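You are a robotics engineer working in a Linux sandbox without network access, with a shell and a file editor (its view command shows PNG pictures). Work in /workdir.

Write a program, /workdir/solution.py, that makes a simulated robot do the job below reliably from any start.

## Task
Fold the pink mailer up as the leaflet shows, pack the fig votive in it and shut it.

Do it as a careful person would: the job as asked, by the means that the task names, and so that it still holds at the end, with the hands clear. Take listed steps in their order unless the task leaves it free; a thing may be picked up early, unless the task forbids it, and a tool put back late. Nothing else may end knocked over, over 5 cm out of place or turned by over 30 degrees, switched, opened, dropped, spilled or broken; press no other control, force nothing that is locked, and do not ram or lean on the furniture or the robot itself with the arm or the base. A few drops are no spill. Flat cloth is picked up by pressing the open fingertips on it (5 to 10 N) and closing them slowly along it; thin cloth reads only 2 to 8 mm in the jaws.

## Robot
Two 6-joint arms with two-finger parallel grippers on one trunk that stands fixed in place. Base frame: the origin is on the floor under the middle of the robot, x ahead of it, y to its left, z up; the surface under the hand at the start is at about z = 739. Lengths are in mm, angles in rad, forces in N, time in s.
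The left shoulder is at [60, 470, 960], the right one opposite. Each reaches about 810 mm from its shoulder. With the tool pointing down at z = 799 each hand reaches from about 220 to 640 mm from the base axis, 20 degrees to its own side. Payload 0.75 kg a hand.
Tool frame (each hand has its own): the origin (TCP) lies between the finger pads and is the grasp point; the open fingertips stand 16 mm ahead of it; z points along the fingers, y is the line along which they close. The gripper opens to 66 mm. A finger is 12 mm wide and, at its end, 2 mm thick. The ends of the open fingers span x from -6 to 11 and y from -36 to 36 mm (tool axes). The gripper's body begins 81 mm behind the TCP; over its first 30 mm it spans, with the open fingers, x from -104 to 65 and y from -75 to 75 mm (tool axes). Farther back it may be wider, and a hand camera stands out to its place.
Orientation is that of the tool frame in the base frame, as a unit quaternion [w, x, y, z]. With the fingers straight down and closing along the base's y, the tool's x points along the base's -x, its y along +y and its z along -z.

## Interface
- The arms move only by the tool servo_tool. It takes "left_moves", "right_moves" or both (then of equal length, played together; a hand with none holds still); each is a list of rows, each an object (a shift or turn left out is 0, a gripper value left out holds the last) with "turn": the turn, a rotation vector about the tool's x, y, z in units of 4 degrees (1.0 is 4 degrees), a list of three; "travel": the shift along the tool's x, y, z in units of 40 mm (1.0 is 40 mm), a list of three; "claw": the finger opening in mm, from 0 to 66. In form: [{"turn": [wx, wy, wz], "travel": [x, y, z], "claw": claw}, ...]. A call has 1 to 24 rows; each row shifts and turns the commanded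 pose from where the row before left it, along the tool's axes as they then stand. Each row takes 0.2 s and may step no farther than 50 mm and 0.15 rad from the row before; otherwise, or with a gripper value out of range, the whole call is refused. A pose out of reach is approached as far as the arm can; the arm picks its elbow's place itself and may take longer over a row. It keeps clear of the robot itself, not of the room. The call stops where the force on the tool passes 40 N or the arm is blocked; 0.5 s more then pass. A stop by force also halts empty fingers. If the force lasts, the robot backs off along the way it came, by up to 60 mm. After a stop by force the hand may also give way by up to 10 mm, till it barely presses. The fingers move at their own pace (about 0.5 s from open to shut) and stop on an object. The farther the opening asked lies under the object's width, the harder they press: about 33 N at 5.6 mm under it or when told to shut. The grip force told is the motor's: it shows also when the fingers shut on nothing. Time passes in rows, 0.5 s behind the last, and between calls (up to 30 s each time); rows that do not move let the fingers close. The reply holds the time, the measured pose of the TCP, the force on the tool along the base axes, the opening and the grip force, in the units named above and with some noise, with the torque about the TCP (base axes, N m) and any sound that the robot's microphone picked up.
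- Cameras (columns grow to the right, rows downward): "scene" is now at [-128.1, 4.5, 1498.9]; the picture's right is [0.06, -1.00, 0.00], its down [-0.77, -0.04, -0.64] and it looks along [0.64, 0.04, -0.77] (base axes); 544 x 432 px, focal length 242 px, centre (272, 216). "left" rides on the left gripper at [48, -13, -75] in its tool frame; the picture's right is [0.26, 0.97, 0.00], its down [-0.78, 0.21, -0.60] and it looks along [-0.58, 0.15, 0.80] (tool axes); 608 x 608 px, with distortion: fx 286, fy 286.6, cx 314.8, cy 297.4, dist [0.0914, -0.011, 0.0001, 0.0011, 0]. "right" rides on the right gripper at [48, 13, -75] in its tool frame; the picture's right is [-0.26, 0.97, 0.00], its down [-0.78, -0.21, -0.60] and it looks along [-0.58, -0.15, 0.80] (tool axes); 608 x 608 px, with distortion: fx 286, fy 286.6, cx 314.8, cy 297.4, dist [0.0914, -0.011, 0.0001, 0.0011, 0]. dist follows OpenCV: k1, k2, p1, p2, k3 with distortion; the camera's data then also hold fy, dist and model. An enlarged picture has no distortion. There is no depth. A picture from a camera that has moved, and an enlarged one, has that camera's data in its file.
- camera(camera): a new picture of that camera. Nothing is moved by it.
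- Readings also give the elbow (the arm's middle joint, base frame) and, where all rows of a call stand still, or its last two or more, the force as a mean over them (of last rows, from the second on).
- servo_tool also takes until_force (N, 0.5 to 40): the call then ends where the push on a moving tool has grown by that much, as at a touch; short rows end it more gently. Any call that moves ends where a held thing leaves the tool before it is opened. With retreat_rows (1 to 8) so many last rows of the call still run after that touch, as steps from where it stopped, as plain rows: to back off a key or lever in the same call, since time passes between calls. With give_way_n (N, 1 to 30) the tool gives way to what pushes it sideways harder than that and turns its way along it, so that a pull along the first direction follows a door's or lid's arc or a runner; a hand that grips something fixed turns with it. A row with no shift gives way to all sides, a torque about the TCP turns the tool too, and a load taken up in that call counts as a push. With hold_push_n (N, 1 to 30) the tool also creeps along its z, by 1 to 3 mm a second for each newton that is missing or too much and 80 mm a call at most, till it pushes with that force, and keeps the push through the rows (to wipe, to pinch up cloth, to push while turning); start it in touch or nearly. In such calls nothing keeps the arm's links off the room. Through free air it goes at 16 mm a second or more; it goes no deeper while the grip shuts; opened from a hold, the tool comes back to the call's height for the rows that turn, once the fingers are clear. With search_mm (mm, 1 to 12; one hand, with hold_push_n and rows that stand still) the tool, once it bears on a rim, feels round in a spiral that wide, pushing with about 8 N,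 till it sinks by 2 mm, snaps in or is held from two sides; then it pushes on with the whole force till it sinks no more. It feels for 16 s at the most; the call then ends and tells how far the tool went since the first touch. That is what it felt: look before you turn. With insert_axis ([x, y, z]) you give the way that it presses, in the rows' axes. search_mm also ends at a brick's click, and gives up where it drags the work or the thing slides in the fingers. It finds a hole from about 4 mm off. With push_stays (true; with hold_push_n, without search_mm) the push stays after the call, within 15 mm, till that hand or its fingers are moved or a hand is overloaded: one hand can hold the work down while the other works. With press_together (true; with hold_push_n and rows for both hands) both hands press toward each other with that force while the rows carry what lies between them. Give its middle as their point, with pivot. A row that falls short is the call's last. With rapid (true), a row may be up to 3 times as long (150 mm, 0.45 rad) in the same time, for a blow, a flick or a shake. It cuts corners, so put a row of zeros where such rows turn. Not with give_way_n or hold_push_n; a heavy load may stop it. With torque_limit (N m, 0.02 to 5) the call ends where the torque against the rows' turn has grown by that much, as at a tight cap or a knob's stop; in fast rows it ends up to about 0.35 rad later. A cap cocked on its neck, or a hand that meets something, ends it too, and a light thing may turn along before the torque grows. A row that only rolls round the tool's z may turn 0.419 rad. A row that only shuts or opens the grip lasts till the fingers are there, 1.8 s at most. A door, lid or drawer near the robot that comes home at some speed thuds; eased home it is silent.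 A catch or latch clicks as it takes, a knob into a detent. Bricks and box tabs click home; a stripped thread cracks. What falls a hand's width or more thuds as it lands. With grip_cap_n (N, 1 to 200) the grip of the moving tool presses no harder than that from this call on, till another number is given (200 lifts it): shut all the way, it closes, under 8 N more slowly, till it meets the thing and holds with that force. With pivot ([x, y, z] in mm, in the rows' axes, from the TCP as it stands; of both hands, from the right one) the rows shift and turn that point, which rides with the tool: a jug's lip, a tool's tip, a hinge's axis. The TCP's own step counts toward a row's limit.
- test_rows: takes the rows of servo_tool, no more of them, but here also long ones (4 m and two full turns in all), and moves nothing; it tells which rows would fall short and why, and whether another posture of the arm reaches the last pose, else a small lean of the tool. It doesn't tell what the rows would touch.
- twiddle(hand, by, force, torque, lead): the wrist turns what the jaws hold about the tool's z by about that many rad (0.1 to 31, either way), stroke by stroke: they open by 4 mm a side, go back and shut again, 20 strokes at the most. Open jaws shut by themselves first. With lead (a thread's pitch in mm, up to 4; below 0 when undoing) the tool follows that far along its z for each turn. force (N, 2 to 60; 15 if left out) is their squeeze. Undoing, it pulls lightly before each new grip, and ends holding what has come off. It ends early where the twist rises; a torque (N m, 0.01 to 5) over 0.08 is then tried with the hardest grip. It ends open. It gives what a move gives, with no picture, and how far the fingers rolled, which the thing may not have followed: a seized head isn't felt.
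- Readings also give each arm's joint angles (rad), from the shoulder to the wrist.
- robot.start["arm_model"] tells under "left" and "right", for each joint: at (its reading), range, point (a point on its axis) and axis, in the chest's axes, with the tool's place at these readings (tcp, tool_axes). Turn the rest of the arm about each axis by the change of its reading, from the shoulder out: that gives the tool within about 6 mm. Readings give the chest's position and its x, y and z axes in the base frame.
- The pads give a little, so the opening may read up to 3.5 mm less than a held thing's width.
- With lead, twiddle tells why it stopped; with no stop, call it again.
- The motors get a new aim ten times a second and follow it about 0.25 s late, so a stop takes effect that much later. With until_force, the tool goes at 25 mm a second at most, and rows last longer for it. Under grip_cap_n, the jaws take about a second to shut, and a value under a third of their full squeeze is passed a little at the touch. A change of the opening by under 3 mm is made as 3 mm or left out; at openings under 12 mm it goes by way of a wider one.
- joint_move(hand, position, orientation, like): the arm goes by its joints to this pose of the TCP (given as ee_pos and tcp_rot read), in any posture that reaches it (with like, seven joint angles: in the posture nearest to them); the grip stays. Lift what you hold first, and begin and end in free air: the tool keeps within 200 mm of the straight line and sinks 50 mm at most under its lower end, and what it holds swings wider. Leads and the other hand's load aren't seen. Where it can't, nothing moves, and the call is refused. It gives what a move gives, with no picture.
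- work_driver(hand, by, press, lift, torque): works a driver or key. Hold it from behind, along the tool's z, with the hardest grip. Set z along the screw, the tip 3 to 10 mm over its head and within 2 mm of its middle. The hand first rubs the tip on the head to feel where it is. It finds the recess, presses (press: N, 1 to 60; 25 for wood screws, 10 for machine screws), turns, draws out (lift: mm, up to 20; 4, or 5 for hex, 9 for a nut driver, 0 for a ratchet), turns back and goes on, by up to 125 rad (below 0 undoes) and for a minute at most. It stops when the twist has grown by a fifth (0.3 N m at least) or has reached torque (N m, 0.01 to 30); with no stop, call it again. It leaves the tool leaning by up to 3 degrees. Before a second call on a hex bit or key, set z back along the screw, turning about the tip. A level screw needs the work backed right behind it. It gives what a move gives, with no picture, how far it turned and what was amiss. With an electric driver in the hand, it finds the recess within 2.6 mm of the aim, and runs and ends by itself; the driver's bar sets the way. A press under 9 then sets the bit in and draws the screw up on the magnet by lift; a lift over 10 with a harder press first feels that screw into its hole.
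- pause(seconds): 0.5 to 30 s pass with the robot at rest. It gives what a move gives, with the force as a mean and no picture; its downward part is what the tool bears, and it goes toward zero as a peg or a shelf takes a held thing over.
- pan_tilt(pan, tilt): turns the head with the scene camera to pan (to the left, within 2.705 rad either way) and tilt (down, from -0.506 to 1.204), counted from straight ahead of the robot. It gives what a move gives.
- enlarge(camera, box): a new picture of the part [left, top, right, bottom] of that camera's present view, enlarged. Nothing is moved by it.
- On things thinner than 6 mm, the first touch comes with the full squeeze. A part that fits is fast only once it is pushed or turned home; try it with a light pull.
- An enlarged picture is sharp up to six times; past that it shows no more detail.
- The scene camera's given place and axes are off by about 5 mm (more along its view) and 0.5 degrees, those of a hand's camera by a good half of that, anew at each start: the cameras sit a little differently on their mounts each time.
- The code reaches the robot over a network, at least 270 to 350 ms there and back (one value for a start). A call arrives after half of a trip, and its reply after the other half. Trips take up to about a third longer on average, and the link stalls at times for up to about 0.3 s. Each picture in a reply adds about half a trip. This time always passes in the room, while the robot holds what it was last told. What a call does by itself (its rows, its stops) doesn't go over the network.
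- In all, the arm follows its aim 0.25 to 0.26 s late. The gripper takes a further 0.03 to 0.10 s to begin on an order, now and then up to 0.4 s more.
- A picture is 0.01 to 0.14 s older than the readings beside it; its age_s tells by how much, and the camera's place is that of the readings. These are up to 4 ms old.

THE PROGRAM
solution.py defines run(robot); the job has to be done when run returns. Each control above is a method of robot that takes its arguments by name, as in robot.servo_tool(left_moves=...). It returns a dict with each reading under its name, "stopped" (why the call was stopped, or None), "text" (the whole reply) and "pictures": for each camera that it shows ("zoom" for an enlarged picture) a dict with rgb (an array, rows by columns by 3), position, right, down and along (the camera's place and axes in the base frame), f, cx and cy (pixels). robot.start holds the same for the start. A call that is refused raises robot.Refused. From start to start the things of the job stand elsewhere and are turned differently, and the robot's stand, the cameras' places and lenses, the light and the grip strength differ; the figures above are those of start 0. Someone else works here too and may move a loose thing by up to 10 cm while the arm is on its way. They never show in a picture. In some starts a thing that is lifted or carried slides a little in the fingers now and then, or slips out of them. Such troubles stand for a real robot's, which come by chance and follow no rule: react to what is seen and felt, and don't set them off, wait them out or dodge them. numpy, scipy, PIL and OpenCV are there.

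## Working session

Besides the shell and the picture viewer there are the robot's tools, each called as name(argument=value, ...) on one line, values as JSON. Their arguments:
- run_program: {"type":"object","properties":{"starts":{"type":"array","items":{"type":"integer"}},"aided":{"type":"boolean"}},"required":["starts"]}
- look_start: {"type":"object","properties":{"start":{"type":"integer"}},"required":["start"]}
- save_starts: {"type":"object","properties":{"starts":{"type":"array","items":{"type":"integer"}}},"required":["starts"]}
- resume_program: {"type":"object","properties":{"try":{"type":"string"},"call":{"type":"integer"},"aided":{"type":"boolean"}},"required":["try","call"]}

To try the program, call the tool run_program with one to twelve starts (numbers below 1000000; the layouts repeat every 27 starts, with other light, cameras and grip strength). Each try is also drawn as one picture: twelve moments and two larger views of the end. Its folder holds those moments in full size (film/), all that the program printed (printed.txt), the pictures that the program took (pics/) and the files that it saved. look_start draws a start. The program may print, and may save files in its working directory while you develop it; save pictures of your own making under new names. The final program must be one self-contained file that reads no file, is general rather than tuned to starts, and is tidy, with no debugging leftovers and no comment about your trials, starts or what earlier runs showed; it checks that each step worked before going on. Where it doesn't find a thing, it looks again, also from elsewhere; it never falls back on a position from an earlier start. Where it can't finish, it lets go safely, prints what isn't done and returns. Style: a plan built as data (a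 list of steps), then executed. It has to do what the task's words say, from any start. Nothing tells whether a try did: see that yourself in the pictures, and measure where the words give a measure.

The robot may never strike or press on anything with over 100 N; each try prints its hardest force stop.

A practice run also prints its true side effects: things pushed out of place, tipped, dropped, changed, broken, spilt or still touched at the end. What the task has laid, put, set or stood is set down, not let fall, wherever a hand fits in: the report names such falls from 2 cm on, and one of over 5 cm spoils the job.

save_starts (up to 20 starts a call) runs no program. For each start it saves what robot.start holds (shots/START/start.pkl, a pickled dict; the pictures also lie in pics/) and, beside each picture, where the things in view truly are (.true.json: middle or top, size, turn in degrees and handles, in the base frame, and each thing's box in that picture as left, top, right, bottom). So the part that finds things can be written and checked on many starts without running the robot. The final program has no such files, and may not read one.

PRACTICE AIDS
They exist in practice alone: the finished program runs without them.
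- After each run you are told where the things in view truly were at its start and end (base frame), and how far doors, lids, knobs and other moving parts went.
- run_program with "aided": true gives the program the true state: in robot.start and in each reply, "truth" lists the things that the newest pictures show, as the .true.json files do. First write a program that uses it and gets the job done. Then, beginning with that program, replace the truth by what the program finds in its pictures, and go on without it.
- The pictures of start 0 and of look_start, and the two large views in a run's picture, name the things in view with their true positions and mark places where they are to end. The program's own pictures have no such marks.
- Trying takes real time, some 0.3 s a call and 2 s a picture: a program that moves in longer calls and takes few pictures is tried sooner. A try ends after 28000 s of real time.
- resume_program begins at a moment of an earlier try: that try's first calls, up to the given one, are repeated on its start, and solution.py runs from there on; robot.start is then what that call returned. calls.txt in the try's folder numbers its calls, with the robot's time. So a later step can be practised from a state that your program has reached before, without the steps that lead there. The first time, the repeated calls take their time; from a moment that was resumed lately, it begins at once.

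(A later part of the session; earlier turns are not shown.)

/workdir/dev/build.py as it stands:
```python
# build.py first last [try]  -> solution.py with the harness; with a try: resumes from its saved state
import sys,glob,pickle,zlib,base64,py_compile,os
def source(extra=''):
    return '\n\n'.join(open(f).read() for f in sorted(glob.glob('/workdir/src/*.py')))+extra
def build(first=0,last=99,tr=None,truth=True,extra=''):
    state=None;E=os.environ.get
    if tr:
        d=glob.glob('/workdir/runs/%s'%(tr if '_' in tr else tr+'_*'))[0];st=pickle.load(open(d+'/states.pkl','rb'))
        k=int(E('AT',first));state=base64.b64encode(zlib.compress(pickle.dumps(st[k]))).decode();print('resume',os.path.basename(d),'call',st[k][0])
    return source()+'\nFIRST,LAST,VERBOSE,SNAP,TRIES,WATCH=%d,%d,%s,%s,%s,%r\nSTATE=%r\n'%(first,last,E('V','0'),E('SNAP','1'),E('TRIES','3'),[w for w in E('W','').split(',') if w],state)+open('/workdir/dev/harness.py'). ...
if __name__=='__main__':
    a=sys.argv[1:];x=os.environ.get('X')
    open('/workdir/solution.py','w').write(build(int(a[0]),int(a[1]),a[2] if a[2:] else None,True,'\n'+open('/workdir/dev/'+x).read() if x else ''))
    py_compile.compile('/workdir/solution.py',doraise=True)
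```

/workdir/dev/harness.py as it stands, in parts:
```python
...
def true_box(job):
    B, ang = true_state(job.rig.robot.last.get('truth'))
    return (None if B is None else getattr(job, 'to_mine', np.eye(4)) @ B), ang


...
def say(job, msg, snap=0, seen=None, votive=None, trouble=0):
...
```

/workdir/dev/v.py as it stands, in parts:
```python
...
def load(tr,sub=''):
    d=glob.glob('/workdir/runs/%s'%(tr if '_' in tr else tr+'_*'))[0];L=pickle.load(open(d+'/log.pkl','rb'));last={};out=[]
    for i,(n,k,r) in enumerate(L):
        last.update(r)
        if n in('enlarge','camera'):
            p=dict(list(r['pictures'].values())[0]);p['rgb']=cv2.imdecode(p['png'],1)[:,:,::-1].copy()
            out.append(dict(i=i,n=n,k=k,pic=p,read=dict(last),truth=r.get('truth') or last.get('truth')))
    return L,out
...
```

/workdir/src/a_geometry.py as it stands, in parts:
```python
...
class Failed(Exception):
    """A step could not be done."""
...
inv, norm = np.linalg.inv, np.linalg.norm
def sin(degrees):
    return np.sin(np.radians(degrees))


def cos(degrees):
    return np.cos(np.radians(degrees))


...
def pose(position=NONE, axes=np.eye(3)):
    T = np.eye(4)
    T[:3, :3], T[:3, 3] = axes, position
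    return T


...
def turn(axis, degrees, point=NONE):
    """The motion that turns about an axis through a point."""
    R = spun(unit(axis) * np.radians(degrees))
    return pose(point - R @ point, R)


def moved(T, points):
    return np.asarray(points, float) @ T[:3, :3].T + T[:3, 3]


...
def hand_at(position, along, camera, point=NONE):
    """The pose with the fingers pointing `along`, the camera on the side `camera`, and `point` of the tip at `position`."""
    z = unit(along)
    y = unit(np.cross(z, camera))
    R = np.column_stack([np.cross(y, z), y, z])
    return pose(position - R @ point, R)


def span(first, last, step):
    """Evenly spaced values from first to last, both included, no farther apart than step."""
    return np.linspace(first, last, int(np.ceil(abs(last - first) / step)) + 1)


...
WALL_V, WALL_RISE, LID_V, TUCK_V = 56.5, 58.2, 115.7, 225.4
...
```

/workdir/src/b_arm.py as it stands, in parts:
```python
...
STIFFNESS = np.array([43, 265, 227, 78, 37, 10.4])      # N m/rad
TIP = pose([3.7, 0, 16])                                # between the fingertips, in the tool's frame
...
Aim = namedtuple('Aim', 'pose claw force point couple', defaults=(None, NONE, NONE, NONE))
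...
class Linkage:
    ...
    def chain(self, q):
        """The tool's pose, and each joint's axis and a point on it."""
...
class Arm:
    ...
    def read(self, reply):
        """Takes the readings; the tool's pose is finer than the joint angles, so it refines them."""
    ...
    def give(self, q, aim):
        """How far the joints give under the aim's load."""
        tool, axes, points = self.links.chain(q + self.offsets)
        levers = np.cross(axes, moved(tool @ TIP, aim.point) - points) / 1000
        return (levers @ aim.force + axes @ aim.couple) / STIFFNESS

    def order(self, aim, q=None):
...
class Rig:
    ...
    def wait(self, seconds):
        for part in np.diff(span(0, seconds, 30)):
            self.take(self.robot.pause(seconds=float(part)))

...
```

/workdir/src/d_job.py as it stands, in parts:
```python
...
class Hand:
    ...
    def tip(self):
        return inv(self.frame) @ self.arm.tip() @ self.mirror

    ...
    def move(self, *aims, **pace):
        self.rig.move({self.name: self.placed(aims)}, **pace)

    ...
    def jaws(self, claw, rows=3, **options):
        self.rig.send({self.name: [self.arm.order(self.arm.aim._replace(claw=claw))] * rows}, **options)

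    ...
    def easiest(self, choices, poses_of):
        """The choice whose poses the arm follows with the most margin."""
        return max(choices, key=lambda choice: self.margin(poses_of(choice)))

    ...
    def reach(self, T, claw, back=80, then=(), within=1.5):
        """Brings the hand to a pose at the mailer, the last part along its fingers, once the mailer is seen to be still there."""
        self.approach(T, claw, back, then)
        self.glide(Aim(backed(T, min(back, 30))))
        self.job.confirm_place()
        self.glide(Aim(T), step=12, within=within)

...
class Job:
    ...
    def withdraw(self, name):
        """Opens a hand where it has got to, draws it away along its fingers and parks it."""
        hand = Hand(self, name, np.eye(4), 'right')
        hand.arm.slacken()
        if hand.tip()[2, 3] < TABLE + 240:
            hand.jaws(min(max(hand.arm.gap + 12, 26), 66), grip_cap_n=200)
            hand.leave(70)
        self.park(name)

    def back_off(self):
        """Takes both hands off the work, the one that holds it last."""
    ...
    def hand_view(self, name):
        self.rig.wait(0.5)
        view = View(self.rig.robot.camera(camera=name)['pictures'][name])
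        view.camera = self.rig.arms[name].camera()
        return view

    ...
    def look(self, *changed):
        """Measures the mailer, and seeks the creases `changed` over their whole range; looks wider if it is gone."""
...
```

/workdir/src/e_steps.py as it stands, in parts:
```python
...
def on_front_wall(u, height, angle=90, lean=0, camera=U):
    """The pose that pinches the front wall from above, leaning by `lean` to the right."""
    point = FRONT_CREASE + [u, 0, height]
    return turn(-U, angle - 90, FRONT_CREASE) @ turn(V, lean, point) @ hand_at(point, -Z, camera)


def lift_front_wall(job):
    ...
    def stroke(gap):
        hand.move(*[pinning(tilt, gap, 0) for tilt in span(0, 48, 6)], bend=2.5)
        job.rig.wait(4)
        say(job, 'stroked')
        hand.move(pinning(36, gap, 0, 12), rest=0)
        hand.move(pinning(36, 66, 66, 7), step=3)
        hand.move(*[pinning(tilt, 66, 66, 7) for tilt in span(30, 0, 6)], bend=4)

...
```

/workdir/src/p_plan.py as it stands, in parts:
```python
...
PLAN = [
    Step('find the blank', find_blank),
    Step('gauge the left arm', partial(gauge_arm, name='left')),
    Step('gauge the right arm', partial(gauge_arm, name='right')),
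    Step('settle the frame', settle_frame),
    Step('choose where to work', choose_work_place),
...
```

```bash
cd /workdir/dev; cat > x6.py <<'EOF'
def lift_front_wall(job):
    hand = job.hand('left')
    u = hand.easiest([40, 25, -25, -40], lambda u: [pose(-30 * V) @ on_front_wall(u, 0), on_front_wall(u, 0, 140)])
    def span_of(tilt, gap, height=3.5):
        pivot = np.array([u, 3 - WALL_V, height])
        return turn(-U, tilt, pivot) @ hand_at(pivot, -Z, U, [0, -gap / 2, 0])
    def pinning(tilt, gap, claw, press=16):
        return Aim(span_of(tilt, gap), claw, -press * Z, -gap / 2 * V)
    def show(m):
        T=hand.tip();g=hand.arm.gap;B,ang=true_box(job);d=inv(job.box)@B
        print(m,'f',ang.get('front wall'),'box',d[:2,3].round(1),'gap',g,hand.arm.grip,'pin',moved(T,[0,-g/2,0]).round(1),'hook',moved(T,[0,g/2,0]).round(1),'tilt %.1f'%np.degrees(np.arcsin(T[2,1])),'side %.1f'%np.degrees(np.arcsin(T[2,0])),'F',(job.box[:3,:3].T@hand.arm.force).round())
    hand.reach(span_of(-2, 66, 10), 66, then=[span_of(50, 57)], within=1);show('above');print(hand.arm.q.round(2))
    hand.move(Aim(span_of(-2, 66, 4.5)), pinning(-2, 66, 66), step=3);show('pinned')
    job.hand_view('left')
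    hand.jaws(0, rows=4, grip_cap_n=10);show('shut')
    job.hand_view('left')
    for tilt in (-1.6, -1.2, -0.5): hand.move(pinning(tilt, 60, 0));show(tilt)
    for tilt in (0,2,4,6,9,12,16,20,26,32):
        hand.move(pinning(tilt, 57, 0));show(tilt)
        if hand.arm.gap<30: break
    raise Failed('x')
PLAN[5]=PLAN[5]._replace(action=lift_front_wall)
EOF
X=x6.py V=1 TRIES=1 python3 build.py 5 5 059_start2
```

```text
resume 059_start2 call 113
```

resume_program(try="059_start2", call=113, aided=true)

```text
start 2: the program ran to its end; ended at 241 s after 26 calls; force stops 0; side effects: vt mailer front is still touched; vt mailer left front ear is still touched; picture: runs/061_start2/film.png
truly, at the start (base frame, mm): pink mailer middle [322.0, 124.0, 742.0], turned -45.0 degrees; fig votive middle [546.0, -90.0, 768.0], turned -23.0 degrees; pink mailer inside top [325.0, 127.0, 744.0], turned -45.0 degrees; pink mailer back wall middle [383.0, 185.0, 743.0], turned to 0.2 degrees (shut 90.0, open 0.0); grey silicone mat middle [411.0, 195.0, 741.0], turned -135.0 degrees; pink mailer left back ear middle [304.0, 261.0, 743.0], turned to -0.0 degrees (shut 90.0, open 0.0); pink mailer lid middle [442.0, 244.0, 743.0], turned to 0.1 degrees (shut 90.0, open 0.0); pink mailer left lid wing middle [373.0, 315.0, 743.0], turned to 0.0 degrees (shut 90.0, open 0.0); pink mailer left outer wall middle [238.0, 207.0, 742.0], turned to -0.0 degrees (shut 90.0, open 0.0); pink mailer right back ear middle [459.0, 106.0, 743.0], turned to -0.0 degrees (shut 90.0, open 0.0); pink mailer left wall top middle [215.0, 230.0, 742.0], turned to -0.0 degrees (shut 90.0, open 0.0); pink mailer right lid wing middle [513.0, 175.0, 743.0], turned to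 0.0 degrees (shut 90.0, open 0.0); pink mailer right outer wall middle [405.0, 40.0, 742.0], turned to -0.0 degrees (shut 90.0, open 0.0); pink mailer tuck flap middle [499.0, 301.0, 744.0], turned to -0.0 degrees (shut 90.0, open 0.0); pink mailer front wall middle [261.0, 63.0, 742.0], turned to 0.0 degrees (shut 90.0, open 0.0); pink mailer left inner wall middle [192.0, 253.0, 742.0], turned to -0.0 degrees (shut 90.0, open 0.0)
truly, at the end (base frame, mm): pink mailer middle [322.0, 125.0, 742.0], turned -45.0 degrees; fig votive middle [546.0, -90.0, 768.0], turned -23.0 degrees; pink mailer inside top [325.0, 128.0, 744.0], turned -45.0 degrees; pink mailer front wall middle [264.0, 69.0, 758.0], turned to 34.1 degrees (shut 90.0, open 0.0); pink mailer right front ear middle [342.0, -9.0, 758.0], turned to 0.0 degrees (shut 90.0, open 0.0); pink mailer right outer wall middle [405.0, 41.0, 742.0], turned to 0.1 degrees (shut 90.0, open 0.0); pink mailer right wall top middle [428.0, 18.0, 742.0], turned to -0.0 degrees (shut 90.0, open 0.0); pink mailer right inner wall middle [450.0, -5.0, 742.0], turned to -0.0 degrees (shut 90.0, open 0.0); pink mailer back wall middle [383.0, 186.0, 743.0], turned to 0.4 degrees (shut 90.0, open 0.0); pink mailer right back ear middle [459.0, 106.0, 743.0], turned to 0.0 degrees (shut 90.0, open 0.0); pink mailer left outer wall middle [239.0, 209.0, 742.0], turned to 0.1 degrees (shut 90.0, open 0.0); grey silicone mat middle [411.0, 195.0, 741.0], turned -135.0 degrees; pink mailer left wall top middle [216.0, 233.0, 742.0], turned to -0.0 degrees (shut 90.0, open 0.0); pink mailer left back ear middle [305.0, 263.0, 743.0], turned to 0.0 degrees (shut 90.0, open 0.0); pink mailer left inner wall middle [193.0, 256.0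, 742.0], turned to -0.0 degrees (shut 90.0, open 0.0); pink mailer lid middle [443.0, 245.0, 743.0], turned to 0.0 degrees (shut 90.0, open 0.0)
truly, parts that move: pink mailer back wall turns from 90 (shut) to 0 (open) degrees: 0.2 at the start, 0.2 to 0.4 on the way, 0.4 at the end; pink mailer left back ear turns from 90 (shut) to 0 (open) degrees: -0 at the start, -0 to -0 on the way, 0 at the end; pink mailer lid turns from 90 (shut) to 0 (open) degrees: 0.1 at the start, 0 to 0.1 on the way, 0 at the end; pink mailer left lid wing turns from 90 (shut) to 0 (open) degrees: 0 at the start, 0 to 0 on the way, 0 at the end; pink mailer left outer wall turns from 90 (shut) to 0 (open) degrees: -0 at the start, -0 to 0.1 on the way, 0.1 at the end; pink mailer right back ear turns from 90 (shut) to 0 (open) degrees: -0 at the start, -0 to -0 on the way, 0 at the end; pink mailer left wall top turns from 90 (shut) to 0 (open) degrees: -0 at the start, -0 to -0 on the way, -0 at the end; pink mailer right lid wing turns from 90 (shut) to 0 (open) degrees: 0 at the start, 0 to 0 on the way, 0 at the end
== 5 lift the front wall (113, 200s)
  seen 202 0.93 err 0,0,0 
above f 0.0 box [ 0. -0.] gap 66.0 0.0 pin [-39.7 -54.2   9.5] hook [ -39.6 -120.2    7.1] tilt -2.0 side 0.1 F [-9.  3.  2.]
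[ 1.09  0.79  1.37 -0.06  1.06  0.36]
pinned f 0.2 box [ 0. -0.] gap 66.0 0.1 pin [-41.9 -54.8   3.3] hook [ -41.8 -120.7    0.9] tilt -2.1 side -0.3 F [ 2. -1. 18.]
shut f 0.2 box [ 0. -0.] gap 59.6 9.4 pin [-42.1 -54.8   3.3] hook [ -42.2 -114.3    0.9] tilt -2.3 side -0.2 F [-3.  2. 17.]
-1.6 f 1.4 box [ 0. -0.] gap 59.4 8.9 pin [-42.  -55.    3.4] hook [ -42.1 -114.4    2.2] tilt -1.1 side -0.6 F [16. -5.  7.]
-1.2 f 1.4 box [ 0. -0.] gap 59.4 9.0 pin [-41.9 -55.    3.4] hook [ -41.9 -114.4    2.3] tilt -1.0 side -0.7 F [ 9. -4.  6.]
-0.5 f 2.3 box [ 0. -0.] gap 59.4 9.0 pin [-41.9 -54.9   3.3] hook [ -41.9 -114.3    3.2] tilt -0.1 side -0.5 F [14. -4.  8.]
0 f 3.0 box [ 0. -0.] gap 59.4 8.9 pin [-41.6 -54.9   3.3] hook [ -41.7 -114.3    3.9] tilt 0.5 side -0.5 F [15. -5.  7.]
2 f 4.7 box [ 0. -0.] gap 59.4 8.6 pin [-41.3 -55.    3.3] hook [ -41.4 -114.3    5.6] tilt 2.3 side -0.2 F [14. -5.  8.]
4 f 6.7 box [-0.7  0.7] gap 58.7 10.0 pin [-40.8 -55.4   3.4] hook [ -40.7 -114.     7.7] tilt 4.3 side -0.4 F [10. -4.  6.]
6 f 8.9 box [-0.7  0.7] gap 58.7 9.7 pin [-40.7 -55.1   3.4] hook [ -40.7 -113.5    9.9] tilt 6.4 side -0.5 F [13. -5.  8.]
9 f 11.9 box [-0.7  0.7] gap 58.5 9.1 pin [-40.6 -55.4   3.7] hook [ -40.5 -113.1   13.2] tilt 9.3 side -0.4 F [14. -4.  7.]
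12 f 14.8 box [-0.7  0.7] gap 58.3 8.8 pin [-40.4 -55.6   3.8] hook [ -40.3 -112.5   16.1] tilt 12.2 side -0.3 F [13. -4.  8.]
16 f 18.1 box [-0.7  0.7] gap 56.5 8.6 pin [-40.1 -57.2   3.8] hook [ -40.  -111.4   19.5] tilt 16.2 side -0.2 F [13. -5.  9.]
20 f 21.9 box [-0.7  0.7] gap 56.5 8.0 pin [-40.2 -56.9   3.8] hook [ -39.9 -110.    23. ] tilt 20.0 side -0.4 F [ 7. -4.  6.]
26 f 28.1 box [-0.7  0.7] gap 55.7 8.8 pin [-40.1 -57.1   4.5] hook [ -39.8 -107.1   29. ] tilt 26.1 side -0.4 F [ 5. -2. 21.]
32 f 34.0 box [-0.7  0.7] gap 55.7 9.1 pin [-40.4 -56.9   4.9] hook [ -40.1 -104.1   34.5] tilt 32.1 side -0.4 F [ 2. -2. 20.]
TROUBLE x []
  TROUBLE x box -1,1,0 0/0 fig 310,7,27/0 f=34 |l 40,-81,20 e0,-3,1 r0,0,0 F2,-2,20 g56 
FAILED x
```

```bash
cd /workdir; python3 - <<'EOF'
p='src/b_arm.py';s=open(p).read()
s=s.replace('''        """How far the joints give under the aim's load."""
        tool, axes, points = self.links.chain(q + self.offsets)
        levers = np.cross(axes, moved(tool @ TIP, aim.point) - points) / 1000
        return (levers @ aim.force + axes @ aim.couple) / STIFFNESS
''','''        """How far the joints give under the aim's load; a rising shoulder is not let to take a firm push away."""
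        tool, axes, points = self.links.chain(q + self.offsets)
        levers = np.cross(axes, moved(tool @ TIP, aim.point) - points) / 1000
        give = (levers @ aim.force + axes @ aim.couple) / STIFFNESS
        if aim.force[2] < -10 and give[1] * self.heading[1] < 0:
            give[1] -= 0.8 * self.lag[1, 2] * self.heading[1]
        return give
''')
open(p,'w').write(s)
p='src/e_steps.py';s=open(p).read()
s=s.replace('''        hand.move(*[pinning(tilt, gap, 0) for tilt in span(0, 48, 6)], bend=2.5)
        job.rig.wait(4)
        say(job, 'stroked')
''','''        for tilts, pace in (((0, 16), 1), ((20, 48), 2.5)):
            hand.move(*[pinning(tilt, gap, 0) for tilt in span(*tilts, 6)], bend=pace)
            say(job, 'stroked')
            if hand.arm.gap < 35:
                raise Failed('the finger slipped off the front wall')
        job.rig.wait(4)
''')
open(p,'w').write(s)
p='src/d_job.py';s=open(p).read()
s=s.replace('''            hand.jaws(min(max(hand.arm.gap + 12, 26), 66), grip_cap_n=200)
''','''            hand.jaws(min(max(hand.arm.gap + 12, 26), 66), grip_cap_n=200)
''')
open(p,'w').write(s)
EOF
cd dev; W=lift,votive,tuck,wing,lid python3 build.py 5 99 059_start2
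```

```text
resume 059_start2 call 113
```

resume_program(try="059_start2", call=113, aided=true)

```text
start 2: the program ran to its end; ended at 304 s after 47 calls; force stops 0; side effects: none; picture: runs/062_start2/film.png
truly, at the start (base frame, mm): pink mailer middle [322.0, 124.0, 742.0], turned -45.0 degrees; fig votive middle [546.0, -90.0, 768.0], turned -23.0 degrees; pink mailer inside top [325.0, 127.0, 744.0], turned -45.0 degrees; pink mailer back wall middle [383.0, 185.0, 743.0], turned to 0.2 degrees (shut 90.0, open 0.0); grey silicone mat middle [411.0, 195.0, 741.0], turned -135.0 degrees; pink mailer left back ear middle [304.0, 261.0, 743.0], turned to -0.0 degrees (shut 90.0, open 0.0); pink mailer lid middle [442.0, 244.0, 743.0], turned to 0.1 degrees (shut 90.0, open 0.0); pink mailer left lid wing middle [373.0, 315.0, 743.0], turned to 0.0 degrees (shut 90.0, open 0.0); pink mailer left outer wall middle [238.0, 207.0, 742.0], turned to -0.0 degrees (shut 90.0, open 0.0); pink mailer right back ear middle [459.0, 106.0, 743.0], turned to -0.0 degrees (shut 90.0, open 0.0); pink mailer left wall top middle [215.0, 230.0, 742.0], turned to -0.0 degrees (shut 90.0, open 0.0); pink mailer right lid wing middle [513.0, 175.0, 743.0], turned to 0.0 degrees (shut 90.0, open 0.0); pink mailer right outer wall middle [405.0, 40.0, 742.0], turned to -0.0 degrees (shut 90.0, open 0.0); pink mailer tuck flap middle [499.0, 301.0, 744.0], turned to -0.0 degrees (shut 90.0, open 0.0); pink mailer front wall middle [261.0, 63.0, 742.0], turned to 0.0 degrees (shut 90.0, open 0.0); pink mailer left inner wall middle [192.0, 253.0, 742.0], turned to -0.0 degrees (shut 90.0, open 0.0)
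truly, at the end (base frame, mm): pink mailer middle [308.0, 121.0, 742.0], turned -47.0 degrees; fig votive middle [546.0, -90.0, 768.0], turned -23.0 degrees; pink mailer inside top [311.0, 123.0, 744.0], turned -47.0 degrees; pink mailer front wall middle [246.0, 62.0, 747.0], turned to 10.5 degrees (shut 90.0, open 0.0); pink mailer right front ear middle [321.0, -17.0, 747.0], turned to 0.0 degrees (shut 90.0, open 0.0); pink mailer right outer wall middle [388.0, 35.0, 742.0], turned to 0.5 degrees (shut 90.0, open 0.0); pink mailer right wall top middle [411.0, 11.0, 743.0], turned to -0.0 degrees (shut 90.0, open 0.0); pink mailer back wall middle [371.0, 180.0, 743.0], turned to 0.4 degrees (shut 90.0, open 0.0); pink mailer right inner wall middle [433.0, -13.0, 743.0], turned to -0.0 degrees (shut 90.0, open 0.0); pink mailer right back ear middle [445.0, 98.0, 743.0], turned to 0.0 degrees (shut 90.0, open 0.0); pink mailer left front ear middle [171.0, 143.0, 747.0], turned to -0.8 degrees (shut 90.0, open 0.0); pink mailer left outer wall middle [227.0, 207.0, 742.0], turned to 0.3 degrees (shut 90.0, open 0.0); grey silicone mat middle [411.0, 195.0, 741.0], turned -135.0 degrees; pink mailer left wall top middle [205.0, 231.0, 743.0], turned to -0.0 degrees (shut 90.0, open 0.0); pink mailer left back ear middle [294.0, 259.0, 743.0], turned to 0.0 degrees (shut 90.0, open 0.0); pink mailer lid middle [432.0, 237.0, 743.0], turned to 0.0 degrees (shut 90.0, open 0.0)
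truly, parts that move: pink mailer back wall turns from 90 (shut) to 0 (open) degrees: 0.2 at the start, -0.3 to 0.4 on the way, 0.4 at the end; pink mailer left back ear turns from 90 (shut) to 0 (open) degrees: -0 at the start, -0 to -0 on the way, 0 at the end; pink mailer lid turns from 90 (shut) to 0 (open) degrees: 0.1 at the start, 0 to 0.1 on the way, 0 at the end; pink mailer left lid wing turns from 90 (shut) to 0 (open) degrees: 0 at the start, 0 to 0 on the way, 0 at the end; pink mailer left outer wall turns from 90 (shut) to 0 (open) degrees: -0 at the start, -0 to 0.5 on the way, 0.3 at the end; pink mailer right back ear turns from 90 (shut) to 0 (open) degrees: -0 at the start, -0 to -0 on the way, 0 at the end; pink mailer left wall top turns from 90 (shut) to 0 (open) degrees: -0 at the start, -0 to -0 on the way, -0 at the end; pink mailer right lid wing turns from 90 (shut) to 0 (open) degrees: 0 at the start, 0 to 0 on the way, 0 at the end
== 5 lift the front wall (113, 200s)
  pinned box 0,0,0 0/0 fig 310,7,27/0 |l 42,-87,2 e2,0,0 r0,0,0 F0,-1,18 g66 
  hooked box 0,0,0 0/0 f=2 |l 42,-84,4 e2,-1,0 r0,0,0 F15,-5,11 g60 
  stroked box -2,-2,0 -1/0 |l 37,-76,8 e-3,5,-3 r0,0,0 F2,2,7 g32 
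TROUBLE the finger slipped off the front wall ['lift_front_wall:961']
  TROUBLE the finger slipped off the front wall box -3,-6,0 -1/0 |l 37,-76,8 e-3,5,-3 r0,0,0 F2,2,7 g32 
  pinned box 0,-1,0 0/0 |l 39,-86,2 e-1,0,0 r0,0,0 F8,-2,21 g66 
  hooked box 0,-1,0 0/0 f=4 |l 39,-84,3 e-1,-1,0 r0,0,0 F8,-3,16 g61 
  stroked box 0,-1,0 0/0 f=22 |l 39,-83,12 e-1,-2,1 r0,0,0 F6,-3,14 g60 
  stroked box -2,-7,0 -1/0 f=9 |l 34,-68,5 e-6,4,-20 r2,1,0 F-7,-1,4 g0 
TROUBLE the finger slipped off the front wall ['lift_front_wall:961']
  TROUBLE the finger slipped off the front wall box -2,-7,0 -1/0 |l 34,-68,5 e-6,4,-20 r2,1,0 F-7,-1,4 g0 
  seen 191 0.88 err 0,1,0 f-9
  pinned box -1,-1,0 0/0 |l 39,-87,2 e-1,0,0 r0,0,0 F2,0,21 g66 
  hooked box -1,-1,0 0/0 f=11 |l 39,-84,3 e-1,-1,0 r0,0,0 F8,-2,15 g60 
  stroked box -1,-1,0 0/0 f=27 |l 38,-84,12 e-2,-3,0 r0,0,0 F10,-4,13 g56 
   [158 stop: row 12 (left hand): the held thing left the tool; the commanded ]
  stroked box -2,-5,0 -1/0 f=10 |l 40,-68,15 e0,4,-10 r2,0,1 F-8,-2,3 g0 
TROUBLE the finger slipped off the front wall ['lift_front_wall:961']
  TROUBLE the finger slipped off the front wall box -2,-5,0 -1/0 |l 40,-68,15 e0,4,-10 r2,0,1 F-8,-2,3 g0 
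FAILED the finger slipped off the front wall
```

```bash
cd /workdir/dev; cat > x6.py <<'EOF'
def lift_front_wall(job):
  for cap,press,piece in VARS:
    hand = job.hand('left');u=-40
    def span_of(tilt, gap, height=3.5):
        pivot = np.array([u, 3 - WALL_V, height])
        return turn(-U, tilt, pivot) @ hand_at(pivot, -Z, U, [0, -gap / 2, 0])
    def pinning(tilt, gap, claw, press=press):
        return Aim(span_of(tilt, gap), claw, -press * Z, -gap / 2 * V)
    def show(m):
        T=hand.tip();g=hand.arm.gap;B,ang=true_box(job);d=inv(job.box)@B;a=ang.get('front wall',0)
        edge=np.array([u,d[1,3]-WALL_V-58.2*cos(a),1.5+58.2*sin(a)]);e=moved(inv(T),edge)
        print(m,'f',a,'box %.1f'%d[1,3],'gap',g,hand.arm.grip,'pin',moved(T,[0,-g/2,0])[1:].round(1),'over %.1f'%(1.5-e[2]),'tilt %.1f'%np.degrees(np.arcsin(T[2,1])),'F',(job.box[:3,:3].T@hand.arm.force).round(),hand.arm.heading[1:3])
    print('variant',cap,press,piece)
    hand.reach(span_of(-2, 66, 10), 66, then=[span_of(50, 57)], within=1)
    hand.move(Aim(span_of(-2, 66, 4.5)), pinning(-2, 66, 66), step=3)
    hand.jaws(0, rows=4, grip_cap_n=cap);show('shut')
    hand.move(*[pinning(tilt, 60, 0) for tilt in (-1.6, -1.2, -0.5)], rest=0)
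    for t in range(0,48,piece):
        hand.move(*[pinning(tilt, 57, 0) for tilt in span(t,t+piece,6)],bend=2.5,rest=0);show(t+piece)
        if hand.arm.gap<30: break
    job.back_off();job.look('front wall')
  raise Failed('x')
VARS=[(10,16,8),(10,16,8),(10,23,8)]
PLAN[5]=PLAN[5]._replace(action=lift_front_wall)
EOF
X=x6.py TRIES=1 python3 build.py 5 5 059_start2
```

```text
resume 059_start2 call 113
```

resume_program(try="059_start2", call=113, aided=true)

```text
start 2: the program ran to its end; ended at 314 s after 58 calls; force stops 0; side effects: none; picture: runs/063_start2/film.png
truly, at the start (base frame, mm): pink mailer middle [322.0, 124.0, 742.0], turned -45.0 degrees; fig votive middle [546.0, -90.0, 768.0], turned -23.0 degrees; pink mailer inside top [325.0, 127.0, 744.0], turned -45.0 degrees; pink mailer back wall middle [383.0, 185.0, 743.0], turned to 0.2 degrees (shut 90.0, open 0.0); grey silicone mat middle [411.0, 195.0, 741.0], turned -135.0 degrees; pink mailer left back ear middle [304.0, 261.0, 743.0], turned to -0.0 degrees (shut 90.0, open 0.0); pink mailer lid middle [442.0, 244.0, 743.0], turned to 0.1 degrees (shut 90.0, open 0.0); pink mailer left lid wing middle [373.0, 315.0, 743.0], turned to 0.0 degrees (shut 90.0, open 0.0); pink mailer left outer wall middle [238.0, 207.0, 742.0], turned to -0.0 degrees (shut 90.0, open 0.0); pink mailer right back ear middle [459.0, 106.0, 743.0], turned to -0.0 degrees (shut 90.0, open 0.0); pink mailer left wall top middle [215.0, 230.0, 742.0], turned to -0.0 degrees (shut 90.0, open 0.0); pink mailer right lid wing middle [513.0, 175.0, 743.0], turned to 0.0 degrees (shut 90.0, open 0.0); pink mailer right outer wall middle [405.0, 40.0, 742.0], turned to -0.0 degrees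 (shut 90.0, open 0.0); pink mailer tuck flap middle [499.0, 301.0, 744.0], turned to -0.0 degrees (shut 90.0, open 0.0); pink mailer front wall middle [261.0, 63.0, 742.0], turned to 0.0 degrees (shut 90.0, open 0.0); pink mailer left inner wall middle [192.0, 253.0, 742.0], turned to -0.0 degrees (shut 90.0, open 0.0)
truly, at the end (base frame, mm): pink mailer middle [347.0, 153.0, 742.0], turned -49.0 degrees; fig votive middle [546.0, -90.0, 768.0], turned -23.0 degrees; pink mailer inside top [350.0, 156.0, 744.0], turned -49.0 degrees; stencil wallet middle [457.0, 605.0, 907.0], turned -135.0 degrees; pink mailer left lid wing middle [410.0, 341.0, 744.0], turned to 0.3 degrees (shut 90.0, open 0.0); pink mailer left back ear middle [338.0, 292.0, 743.0], turned to 0.1 degrees (shut 90.0, open 0.0); pink mailer left inner wall middle [226.0, 291.0, 744.0], turned to 0.6 degrees (shut 90.0, open 0.0); pink mailer left wall top middle [247.0, 266.0, 743.0], turned to 0.7 degrees (shut 90.0, open 0.0); pink mailer left outer wall middle [269.0, 242.0, 743.0], turned to 0.5 degrees (shut 90.0, open 0.0); baking paper roll middle [404.0, 679.0, 887.0], turned -135.0 degrees; cling film box middle [360.0, 706.0, 932.0], turned -135.0 degrees; pink mailer lid middle [475.0, 266.0, 744.0], turned to 0.2 degrees (shut 90.0, open 0.0); pink mailer back wall middle [412.0, 210.0, 743.0], turned to -0.0 degrees (shut 90.0, open 0.0); grey silicone mat middle [411.0, 195.0, 741.0], turned -135.0 degrees; pink mailer tuck flap middle [535.0, 320.0, 744.0], turned to -0.4 degrees (shut 90.0, open 0.0); pink mailer left front ear middle [213.0, 181.0, 754.0], turned to -0.9 degrees (shut 90.0, open 0.0)
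truly, parts that move: pink mailer back wall turns from 90 (shut) to 0 (open) degrees: 0.2 at the start, -0.1 to 0.5 on the way, -0 at the end; pink mailer left back ear turns from 90 (shut) to 0 (open) degrees: -0 at the start, -0 to 0.1 on the way, 0.1 at the end; pink mailer lid turns from 90 (shut) to 0 (open) degrees: 0.1 at the start, -0.1 to 0.2 on the way, 0.2 at the end; pink mailer left lid wing turns from 90 (shut) to 0 (open) degrees: 0 at the start, 0 to 0.3 on the way, 0.3 at the end; pink mailer left outer wall turns from 90 (shut) to 0 (open) degrees: -0 at the start, -0 to 0.5 on the way, 0.5 at the end; pink mailer right back ear turns from 90 (shut) to 0 (open) degrees: -0 at the start, -0 to 0.5 on the way, 0.5 at the end; pink mailer left wall top turns from 90 (shut) to 0 (open) degrees: -0 at the start, -0 to 0.7 on the way, 0.7 at the end; pink mailer right lid wing turns from 90 (shut) to 0 (open) degrees: 0 at the start, 0 to 0 on the way, 0 at the end
== 5 lift the front wall (113, 200s)
variant 10 16 8
shut f 0.2 box -0.0 gap 59.4 9.0 pin [-55.    3.5] over 2.1 tilt -2.2 F [ 3.  1. 18.] [ 1. -1.]
8 f 10.8 box -0.0 gap 59.0 8.8 pin [-54.9   3.7] over 1.8 tilt 8.2 F [16. -5. 12.] [-1.  1.]
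16 f 18.8 box -0.0 gap 58.5 9.0 pin [-55.3   3.8] over 1.8 tilt 16.1 F [15. -4. 12.] [-1.  1.]
24 f 3.4 box -4.3 gap 19.1 0.0 pin [-63.    3.8] over -19.8 tilt 23.6 F [ 5.  4. 13.] [1. 1.]
variant 10 16 8
shut f 3.5 box -0.8 gap 62.0 9.0 pin [-52.4   3.2] over 5.8 tilt -2.3 F [ 2. -0. 23.] [1. 1.]
8 f 14.5 box -0.8 gap 61.6 8.7 pin [-52.8   3.4] over 5.7 tilt 7.9 F [ 4. -2. 15.] [-1.  1.]
16 f 23.0 box -0.8 gap 61.2 9.3 pin [-52.5   3.7] over 5.4 tilt 15.8 F [ 6. -2. 16.] [-1.  1.]
24 f 30.2 box -0.1 gap 58.7 9.1 pin [-54.1   3.8] over 4.8 tilt 23.8 F [-2. -1. 21.] [1. 1.]
32 f 34.7 box -0.1 gap 56.1 9.9 pin [-56.9   4.5] over 2.3 tilt 31.5 F [-2. -2. 19.] [1. 1.]
   [144 stop: row 5 (left hand): the held thing left the tool; the commanded p]
40 f 11.3 box -5.8 gap 0.0 3.3 pin [-71.3  10.7] over -26.8 tilt 38.7 F [-1. -0.  1.] [ 1. -1.]
variant 10 23 8
shut f 11.3 box -0.5 gap 59.4 9.4 pin [-52.7   3.6] over 13.5 tilt -2.4 F [ 5.  2. 26.] [ 1. -1.]
8 f 22.4 box -0.5 gap 59.0 8.8 pin [-52.7   3.8] over 13.3 tilt 7.8 F [18. -4. 16.] [-1.  1.]
16 f 30.7 box -0.5 gap 58.3 9.2 pin [-52.9   4.1] over 13.0 tilt 15.7 F [12. -3. 19.] [-1.  1.]
24 f 37.8 box -0.5 gap 58.3 8.8 pin [-52.9   4.1] over 12.1 tilt 23.3 F [ 6. -4. 20.] [1. 1.]
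32 f 45.1 box -0.5 gap 57.9 9.0 pin [-52.9   4.1] over 11.6 tilt 30.8 F [ 3. -4. 24.] [1. 1.]
40 f 52.5 box -0.5 gap 57.4 8.6 pin [-52.4   4. ] over 11.3 tilt 38.0 F [-7. -3. 28.] [ 1. -1.]
48 f 58.3 box 0.3 gap 54.8 9.4 pin [-55.4   4.7] over 11.5 tilt 45.6 F [-9. -5. 31.] [ 1. -1.]
  seen 480 0.13 err 2,-48,4 
TROUBLE x []
  TROUBLE x box 1,-1,0 0/0 fig 314,-12,27/0 
FAILED x
```

```bash
cd /workdir; ls; wc -l src/*.py dev/*.py; cat dev/build.py; cat dev/harness.py
```

```text
__pycache__
dev
geo.py
pics
runs
shots
solution.py
src
start0
summ.py
   142 src/a_geometry.py
   273 src/b_arm.py
   184 src/c_sight.py
   216 src/d_job.py
    94 src/d_setup.py
   138 src/e_steps.py
   160 src/f_sides.py
   139 src/g_votive.py
   110 src/h_lid.py
    68 src/p_plan.py
    12 dev/an10.py
     8 dev/an11.py
    16 dev/an12.py
    26 dev/an13.py
    21 dev/an14.py
     7 dev/an15.py
    14 dev/an3.py
    17 dev/an4.py
    26 dev/an5.py
    37 dev/an6.py
    14 dev/an7.py
    45 dev/an8.py
    33 dev/an9.py
    35 dev/arm.py
    78 dev/armlib.py
    43 dev/base.py
    30 dev/body.py
    14 dev/build.py
    43 dev/cal0.py
    22 dev/cal1.py
    29 dev/cal2.py
    25 dev/cal3.py
    20 dev/cal4.py
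     1 dev/cal_s0.py
    35 dev/calo.py
    49 dev/col.py
   103 dev/ctl.py
    25 dev/dry.py
    95 dev/dry2.py
    38 dev/e1.py
    17 dev/e10.py
    29 dev/e11.py
    28 dev/e12.py
    25 dev/e13.py
    18 dev/e2.py
    24 dev/e3.py
    28 dev/e4.py
    25 dev/e5.py
    20 dev/e6.py
    16 dev/e7.py
    17 dev/e8.py
    29 dev/e9.py
    38 dev/exp.py
    53 dev/fing.py
    56 dev/fit0.py
   131 dev/harness.py
    17 dev/heel1.py
    30 dev/heel2.py
    21 dev/k.py
    28 dev/kin.py
    20 dev/leaf.py
    17 dev/ov.py
    17 dev/place1.py
    19 dev/place2.py
     9 dev/place3.py
    39 dev/place4.py
    12 dev/plan2.py
    39 dev/selcal.py
    10 dev/sheet.py
     5 dev/t1.py
    11 dev/t2.py
     9 dev/t3.py
    16 dev/t4.py
     7 dev/t5.py
    14 dev/thawk.py
    11 dev/tl.py
    19 dev/tl2.py
    15 dev/top.py
    27 dev/v.py
    21 dev/vis.py
    15 dev/vv0.py
    13 dev/vv1.py
    17 dev/x1.py
    13 dev/x2.py
     9 dev/x3.py
    18 dev/x4.py
     9 dev/x5.py
    24 dev/x6.py
  3590 total
# build.py first last [try]  -> solution.py with the harness; with a try: resumes from its saved state
import sys,glob,pickle,zlib,base64,py_compile,os
def source(extra=''):
    return '\n\n'.join(open(f).read() for f in sorted(glob.glob('/workdir/src/*.py')))+extra
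def build(first=0,last=99,tr=None,truth=True,extra=''):
    state=None;E=os.environ.get
    if tr:
        d=glob.glob('/workdir/runs/%s'%(tr if '_' in tr else tr+'_*'))[0];st=pickle.load(open(d+'/states.pkl','rb'))
        k=int(E('AT',first));state=base64.b64encode(zlib.compress(pickle.dumps(st[k]))).decode();print('resume',os.path.basename(d),'call',st[k][0])
    return source()+'\nFIRST,LAST,VERBOSE,SNAP,TRIES,WATCH=%d,%d,%s,%s,%s,%r\nSTATE=%r\n'%(first,last,E('V','0'),E('SNAP','1'),E('TRIES','3'),[w for w in E('W','').split(',') if w],state)+open('/workdir/dev/harness.py').read()+extra
if __name__=='__main__':
    a=sys.argv[1:];x=os.environ.get('X')
    open('/workdir/solution.py','w').write(build(int(a[0]),int(a[1]),a[2] if a[2:] else None,True,'\n'+open('/workdir/dev/'+x).read() if x else ''))
    py_compile.compile('/workdir/solution.py',doraise=True)


# ================================================================ development harness
import time, pickle, io, base64, zlib, traceback, sys


class Rec:
    def __init__(s, robot):
        s.r = robot; s.log = []; s.last = dict(robot.start); s.Refused = robot.Refused; s.start = robot.start; s.n = 0; s.told = {}
        s.log.append(('start', {}, s.slim(robot.start)))
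    def slim(s, r):
        d = dict(r)
        d['pictures'] = {k: {**{a: b for a, b in p.items() if a != 'rgb'}, 'png': cv2.imencode('.png', p['rgb'][:, :, ::-1])[1]} for k, p in r.get('pictures', {}).items()}
        return d
    def __getattr__(s, n):
        def f(**k):
            try: r = getattr(s.r, n)(**k)
            except s.Refused as e: print('   [refused %s: %s]' % (n, e)); raise
            s.n += 1; s.log.append((n, k, s.slim(r))); s.last.update(r)
            if r['stopped']: print('   [%d stop: %s]' % (s.n, r['stopped'][11:75]))
            if r.get('heard') and not DRY: print('   [%d heard %s]' % (s.n, r['heard']))
            for m in re.findall(r'(\w+) hand out of reach[^(]*\(([^\n]*)', r['text']): print('   [%d %s short: %s]' % (s.n, m[0], m[1][-60:]))
            return r
        return f


def freeze(job):
    class P(pickle.Pickler):
        def persistent_id(s, o):
            if isinstance(o, Rec): return 'robot'
            if isinstance(o, np.ndarray) and o.size > 100000: return ('blank', o.shape)
            if isinstance(o, type) and globals().get(o.__name__) is o and o.__module__ == Job.__module__: return o.__name__
            if type(o) is type(freeze) and o.__module__ == Job.__module__: return o.__qualname__
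    b = io.BytesIO(); P(b, 4).dump(job); return b.getvalue()


def thaw(data, rec):
    class Q(pickle.Unpickler):
        def persistent_load(s, n): return rec if n == 'robot' else np.zeros(n[1], np.float32) if isinstance(n, tuple) else eval(n, globals())
    return Q(io.BytesIO(data)).load()


SHORT = {'left': 'L', 'right': 'R', 'front': 'f', 'back': 'b', 'outer': 'o', 'inner': 'i', 'wall': '', 'ear': 'e', 'top': 't', 'lid': 'lid', 'wing': 'w', 'tuck': 'tuck', 'flap': ''}


def true_state(truth):
    T = {t['name']: t for t in truth or []}
    if 'pink mailer' not in T: return None, {}
    ang = {n[12:]: t['now'] for n, t in T.items() if n.startswith('pink mailer ') and 'now' in t}
    m = T['pink mailer']; B = pose([m['centre'][0], m['centre'][1], 741.], spun(Z * np.radians(m['yaw'])))
    return B, ang


def true_box(job):
    B, ang = true_state(job.rig.robot.last.get('truth'))
    return (None if B is None else getattr(job, 'to_mine', np.eye(4)) @ B), ang


def short(n): return ''.join(SHORT[w] for w in n.split())


def say(job, msg, snap=0, seen=None, votive=None, trouble=0):
    r = job.rig.robot
    if DRY:
        if trouble: print(r.r.step, msg)
        return
    if trouble:
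        print(msg, [f'{f.name}:{f.lineno}' for f in traceback.extract_tb(sys.exc_info()[2])][1:-1]); snap = job.box is not None
    if snap and SNAP: job.close_up([moved(job.box, [0, 20, 50])], 170)
    if job.box is None: return
    B, ang = true_box(job); s = ''
    f = lambda x: ','.join('%d' % round(c) for c in x)
    if seen is not None:
        if B is None:
            print(msg, 'at', f(seen[0][:2, 3]), round(np.degrees(spin_of(seen[0][:3, :3])[2])), ' '.join('%s=%.0f' % (short(n), a) for n, a in seen[1].items() if abs(a - job.angles[n]) > 3)); return
        d = inv(B) @ seen[0]; e = [*d[:2, 3], np.degrees(spin_of(d[:3, :3])[2])]
        bad = ' '.join('%s%+.0f' % (short(n), seen[1][n] - a) for n, a in ang.items() if n in PANELS and abs(seen[1][n] - a) > 4)
        if VERBOSE or max(map(abs, e)) > 2 or bad or float(msg.split()[-1]) < .8: print(' ', msg, 'err', f(e), bad)
        return
    if votive is not None:
        t = [t for t in r.last.get('truth') or [] if t['name'] == 'fig votive']
        print(msg, f(votive), 'err ' + str((votive + 17.5 * Z - moved(job.to_mine, t[0]['centre'])).round(1)) if t else ''); return
    if not VERBOSE and msg != 'end' and not trouble and not any(w in r.r.step for w in WATCH): return
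    if B is not None:
        m = [t for t in r.last['truth'] if t['name'] == 'pink mailer'][0]; d = inv(job.box) @ B
        s = 'box %d,%d,%d %d/%d ' % (*d[:2, 3].round(), m['centre'][2] - 742, round(np.degrees(spin_of(d[:3, :3])[2])), m['tilt'])
    old = r.told
    for t in r.last.get('truth') or []:
        if t['name'] == 'fig votive' and norm(np.array(t['centre']) - old.get('fig', t['centre'] + Z * 9)) > 1.5:
            s += 'fig %d,%d,%d/%d ' % (*moved(inv(job.box) @ job.to_mine, t['centre']).round(), t['tilt']); old['fig'] = np.array(t['centre'])
    for n in PANELS:
        if n in ang and abs(ang[n] - old.get(n, 0)) > 1.6: s += short(n) + '=%.0f ' % ang[n]; old[n] = ang[n]
    for h, a in job.rig.arms.items():
        T = inv(job.box) @ a.tip()
        if T[2, 3] < 200 and msg != 'end':
            R = job.box[:3, :3].T; e = R @ (a.tip() - a.aim.pose)[:3, 3]; w = np.degrees(R @ spin_of(a.tip()[:3, :3] @ a.aim.pose[:3, :3].T))
            s += '|%s %s e%s r%s F%s g%.0f ' % (h[0], f(T[:3, 3]), f(e), f(w), f(R @ a.force), a.gap)
    print(' ', msg, s)


def dev_run(robot):
    rec = Rec(robot); states = {}
    try:
        if STATE:
            rec.n, data = pickle.loads(zlib.decompress(base64.b64decode(STATE))); job = thaw(data, rec)
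        else:
            job = Job(rec); job.to_mine = np.eye(4)
            if DRY:
                job.first_place = job.box = true_state(robot.start['truth'])[0]
                for h in SIGN: job.park(h)
        robot.job = job
        for i, step in list(enumerate(PLAN))[max(FIRST, 4 * DRY):LAST + 1]:
            states[i] = (rec.n, freeze(job)); robot.step = step.text
            if not DRY: print('== %d %s (%d, %.0fs)' % (i, step.text, rec.n, rec.last['t']))
            t0 = time.process_time(); carry_out(job, step, TRIES)
            B = true_state(rec.last.get('truth'))[0]
            if i in (0, 3) and B is not None:
                job.to_mine = job.box @ inv(B)
                if i == 3: print('  mine-true', (job.box - B)[:3, 3].round(1))
            if i > 4: say(job, 'end')
            if i == 4: print('  work', job.work_place[:2, 3])
            if not DRY and time.process_time() - t0 > 15: print('cpu %.0f' % (time.process_time() - t0))
            states[i + 1] = (rec.n, freeze(job))
    except Failed as e: print('FAILED', e)
    except Exception: traceback.print_exc(file=sys.stdout)
    finally:
        if not DRY: pickle.dump(rec.log, open('log.pkl', 'wb')); pickle.dump(states, open('states.pkl', 'wb'))


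run = dev_run
DRY = False
```

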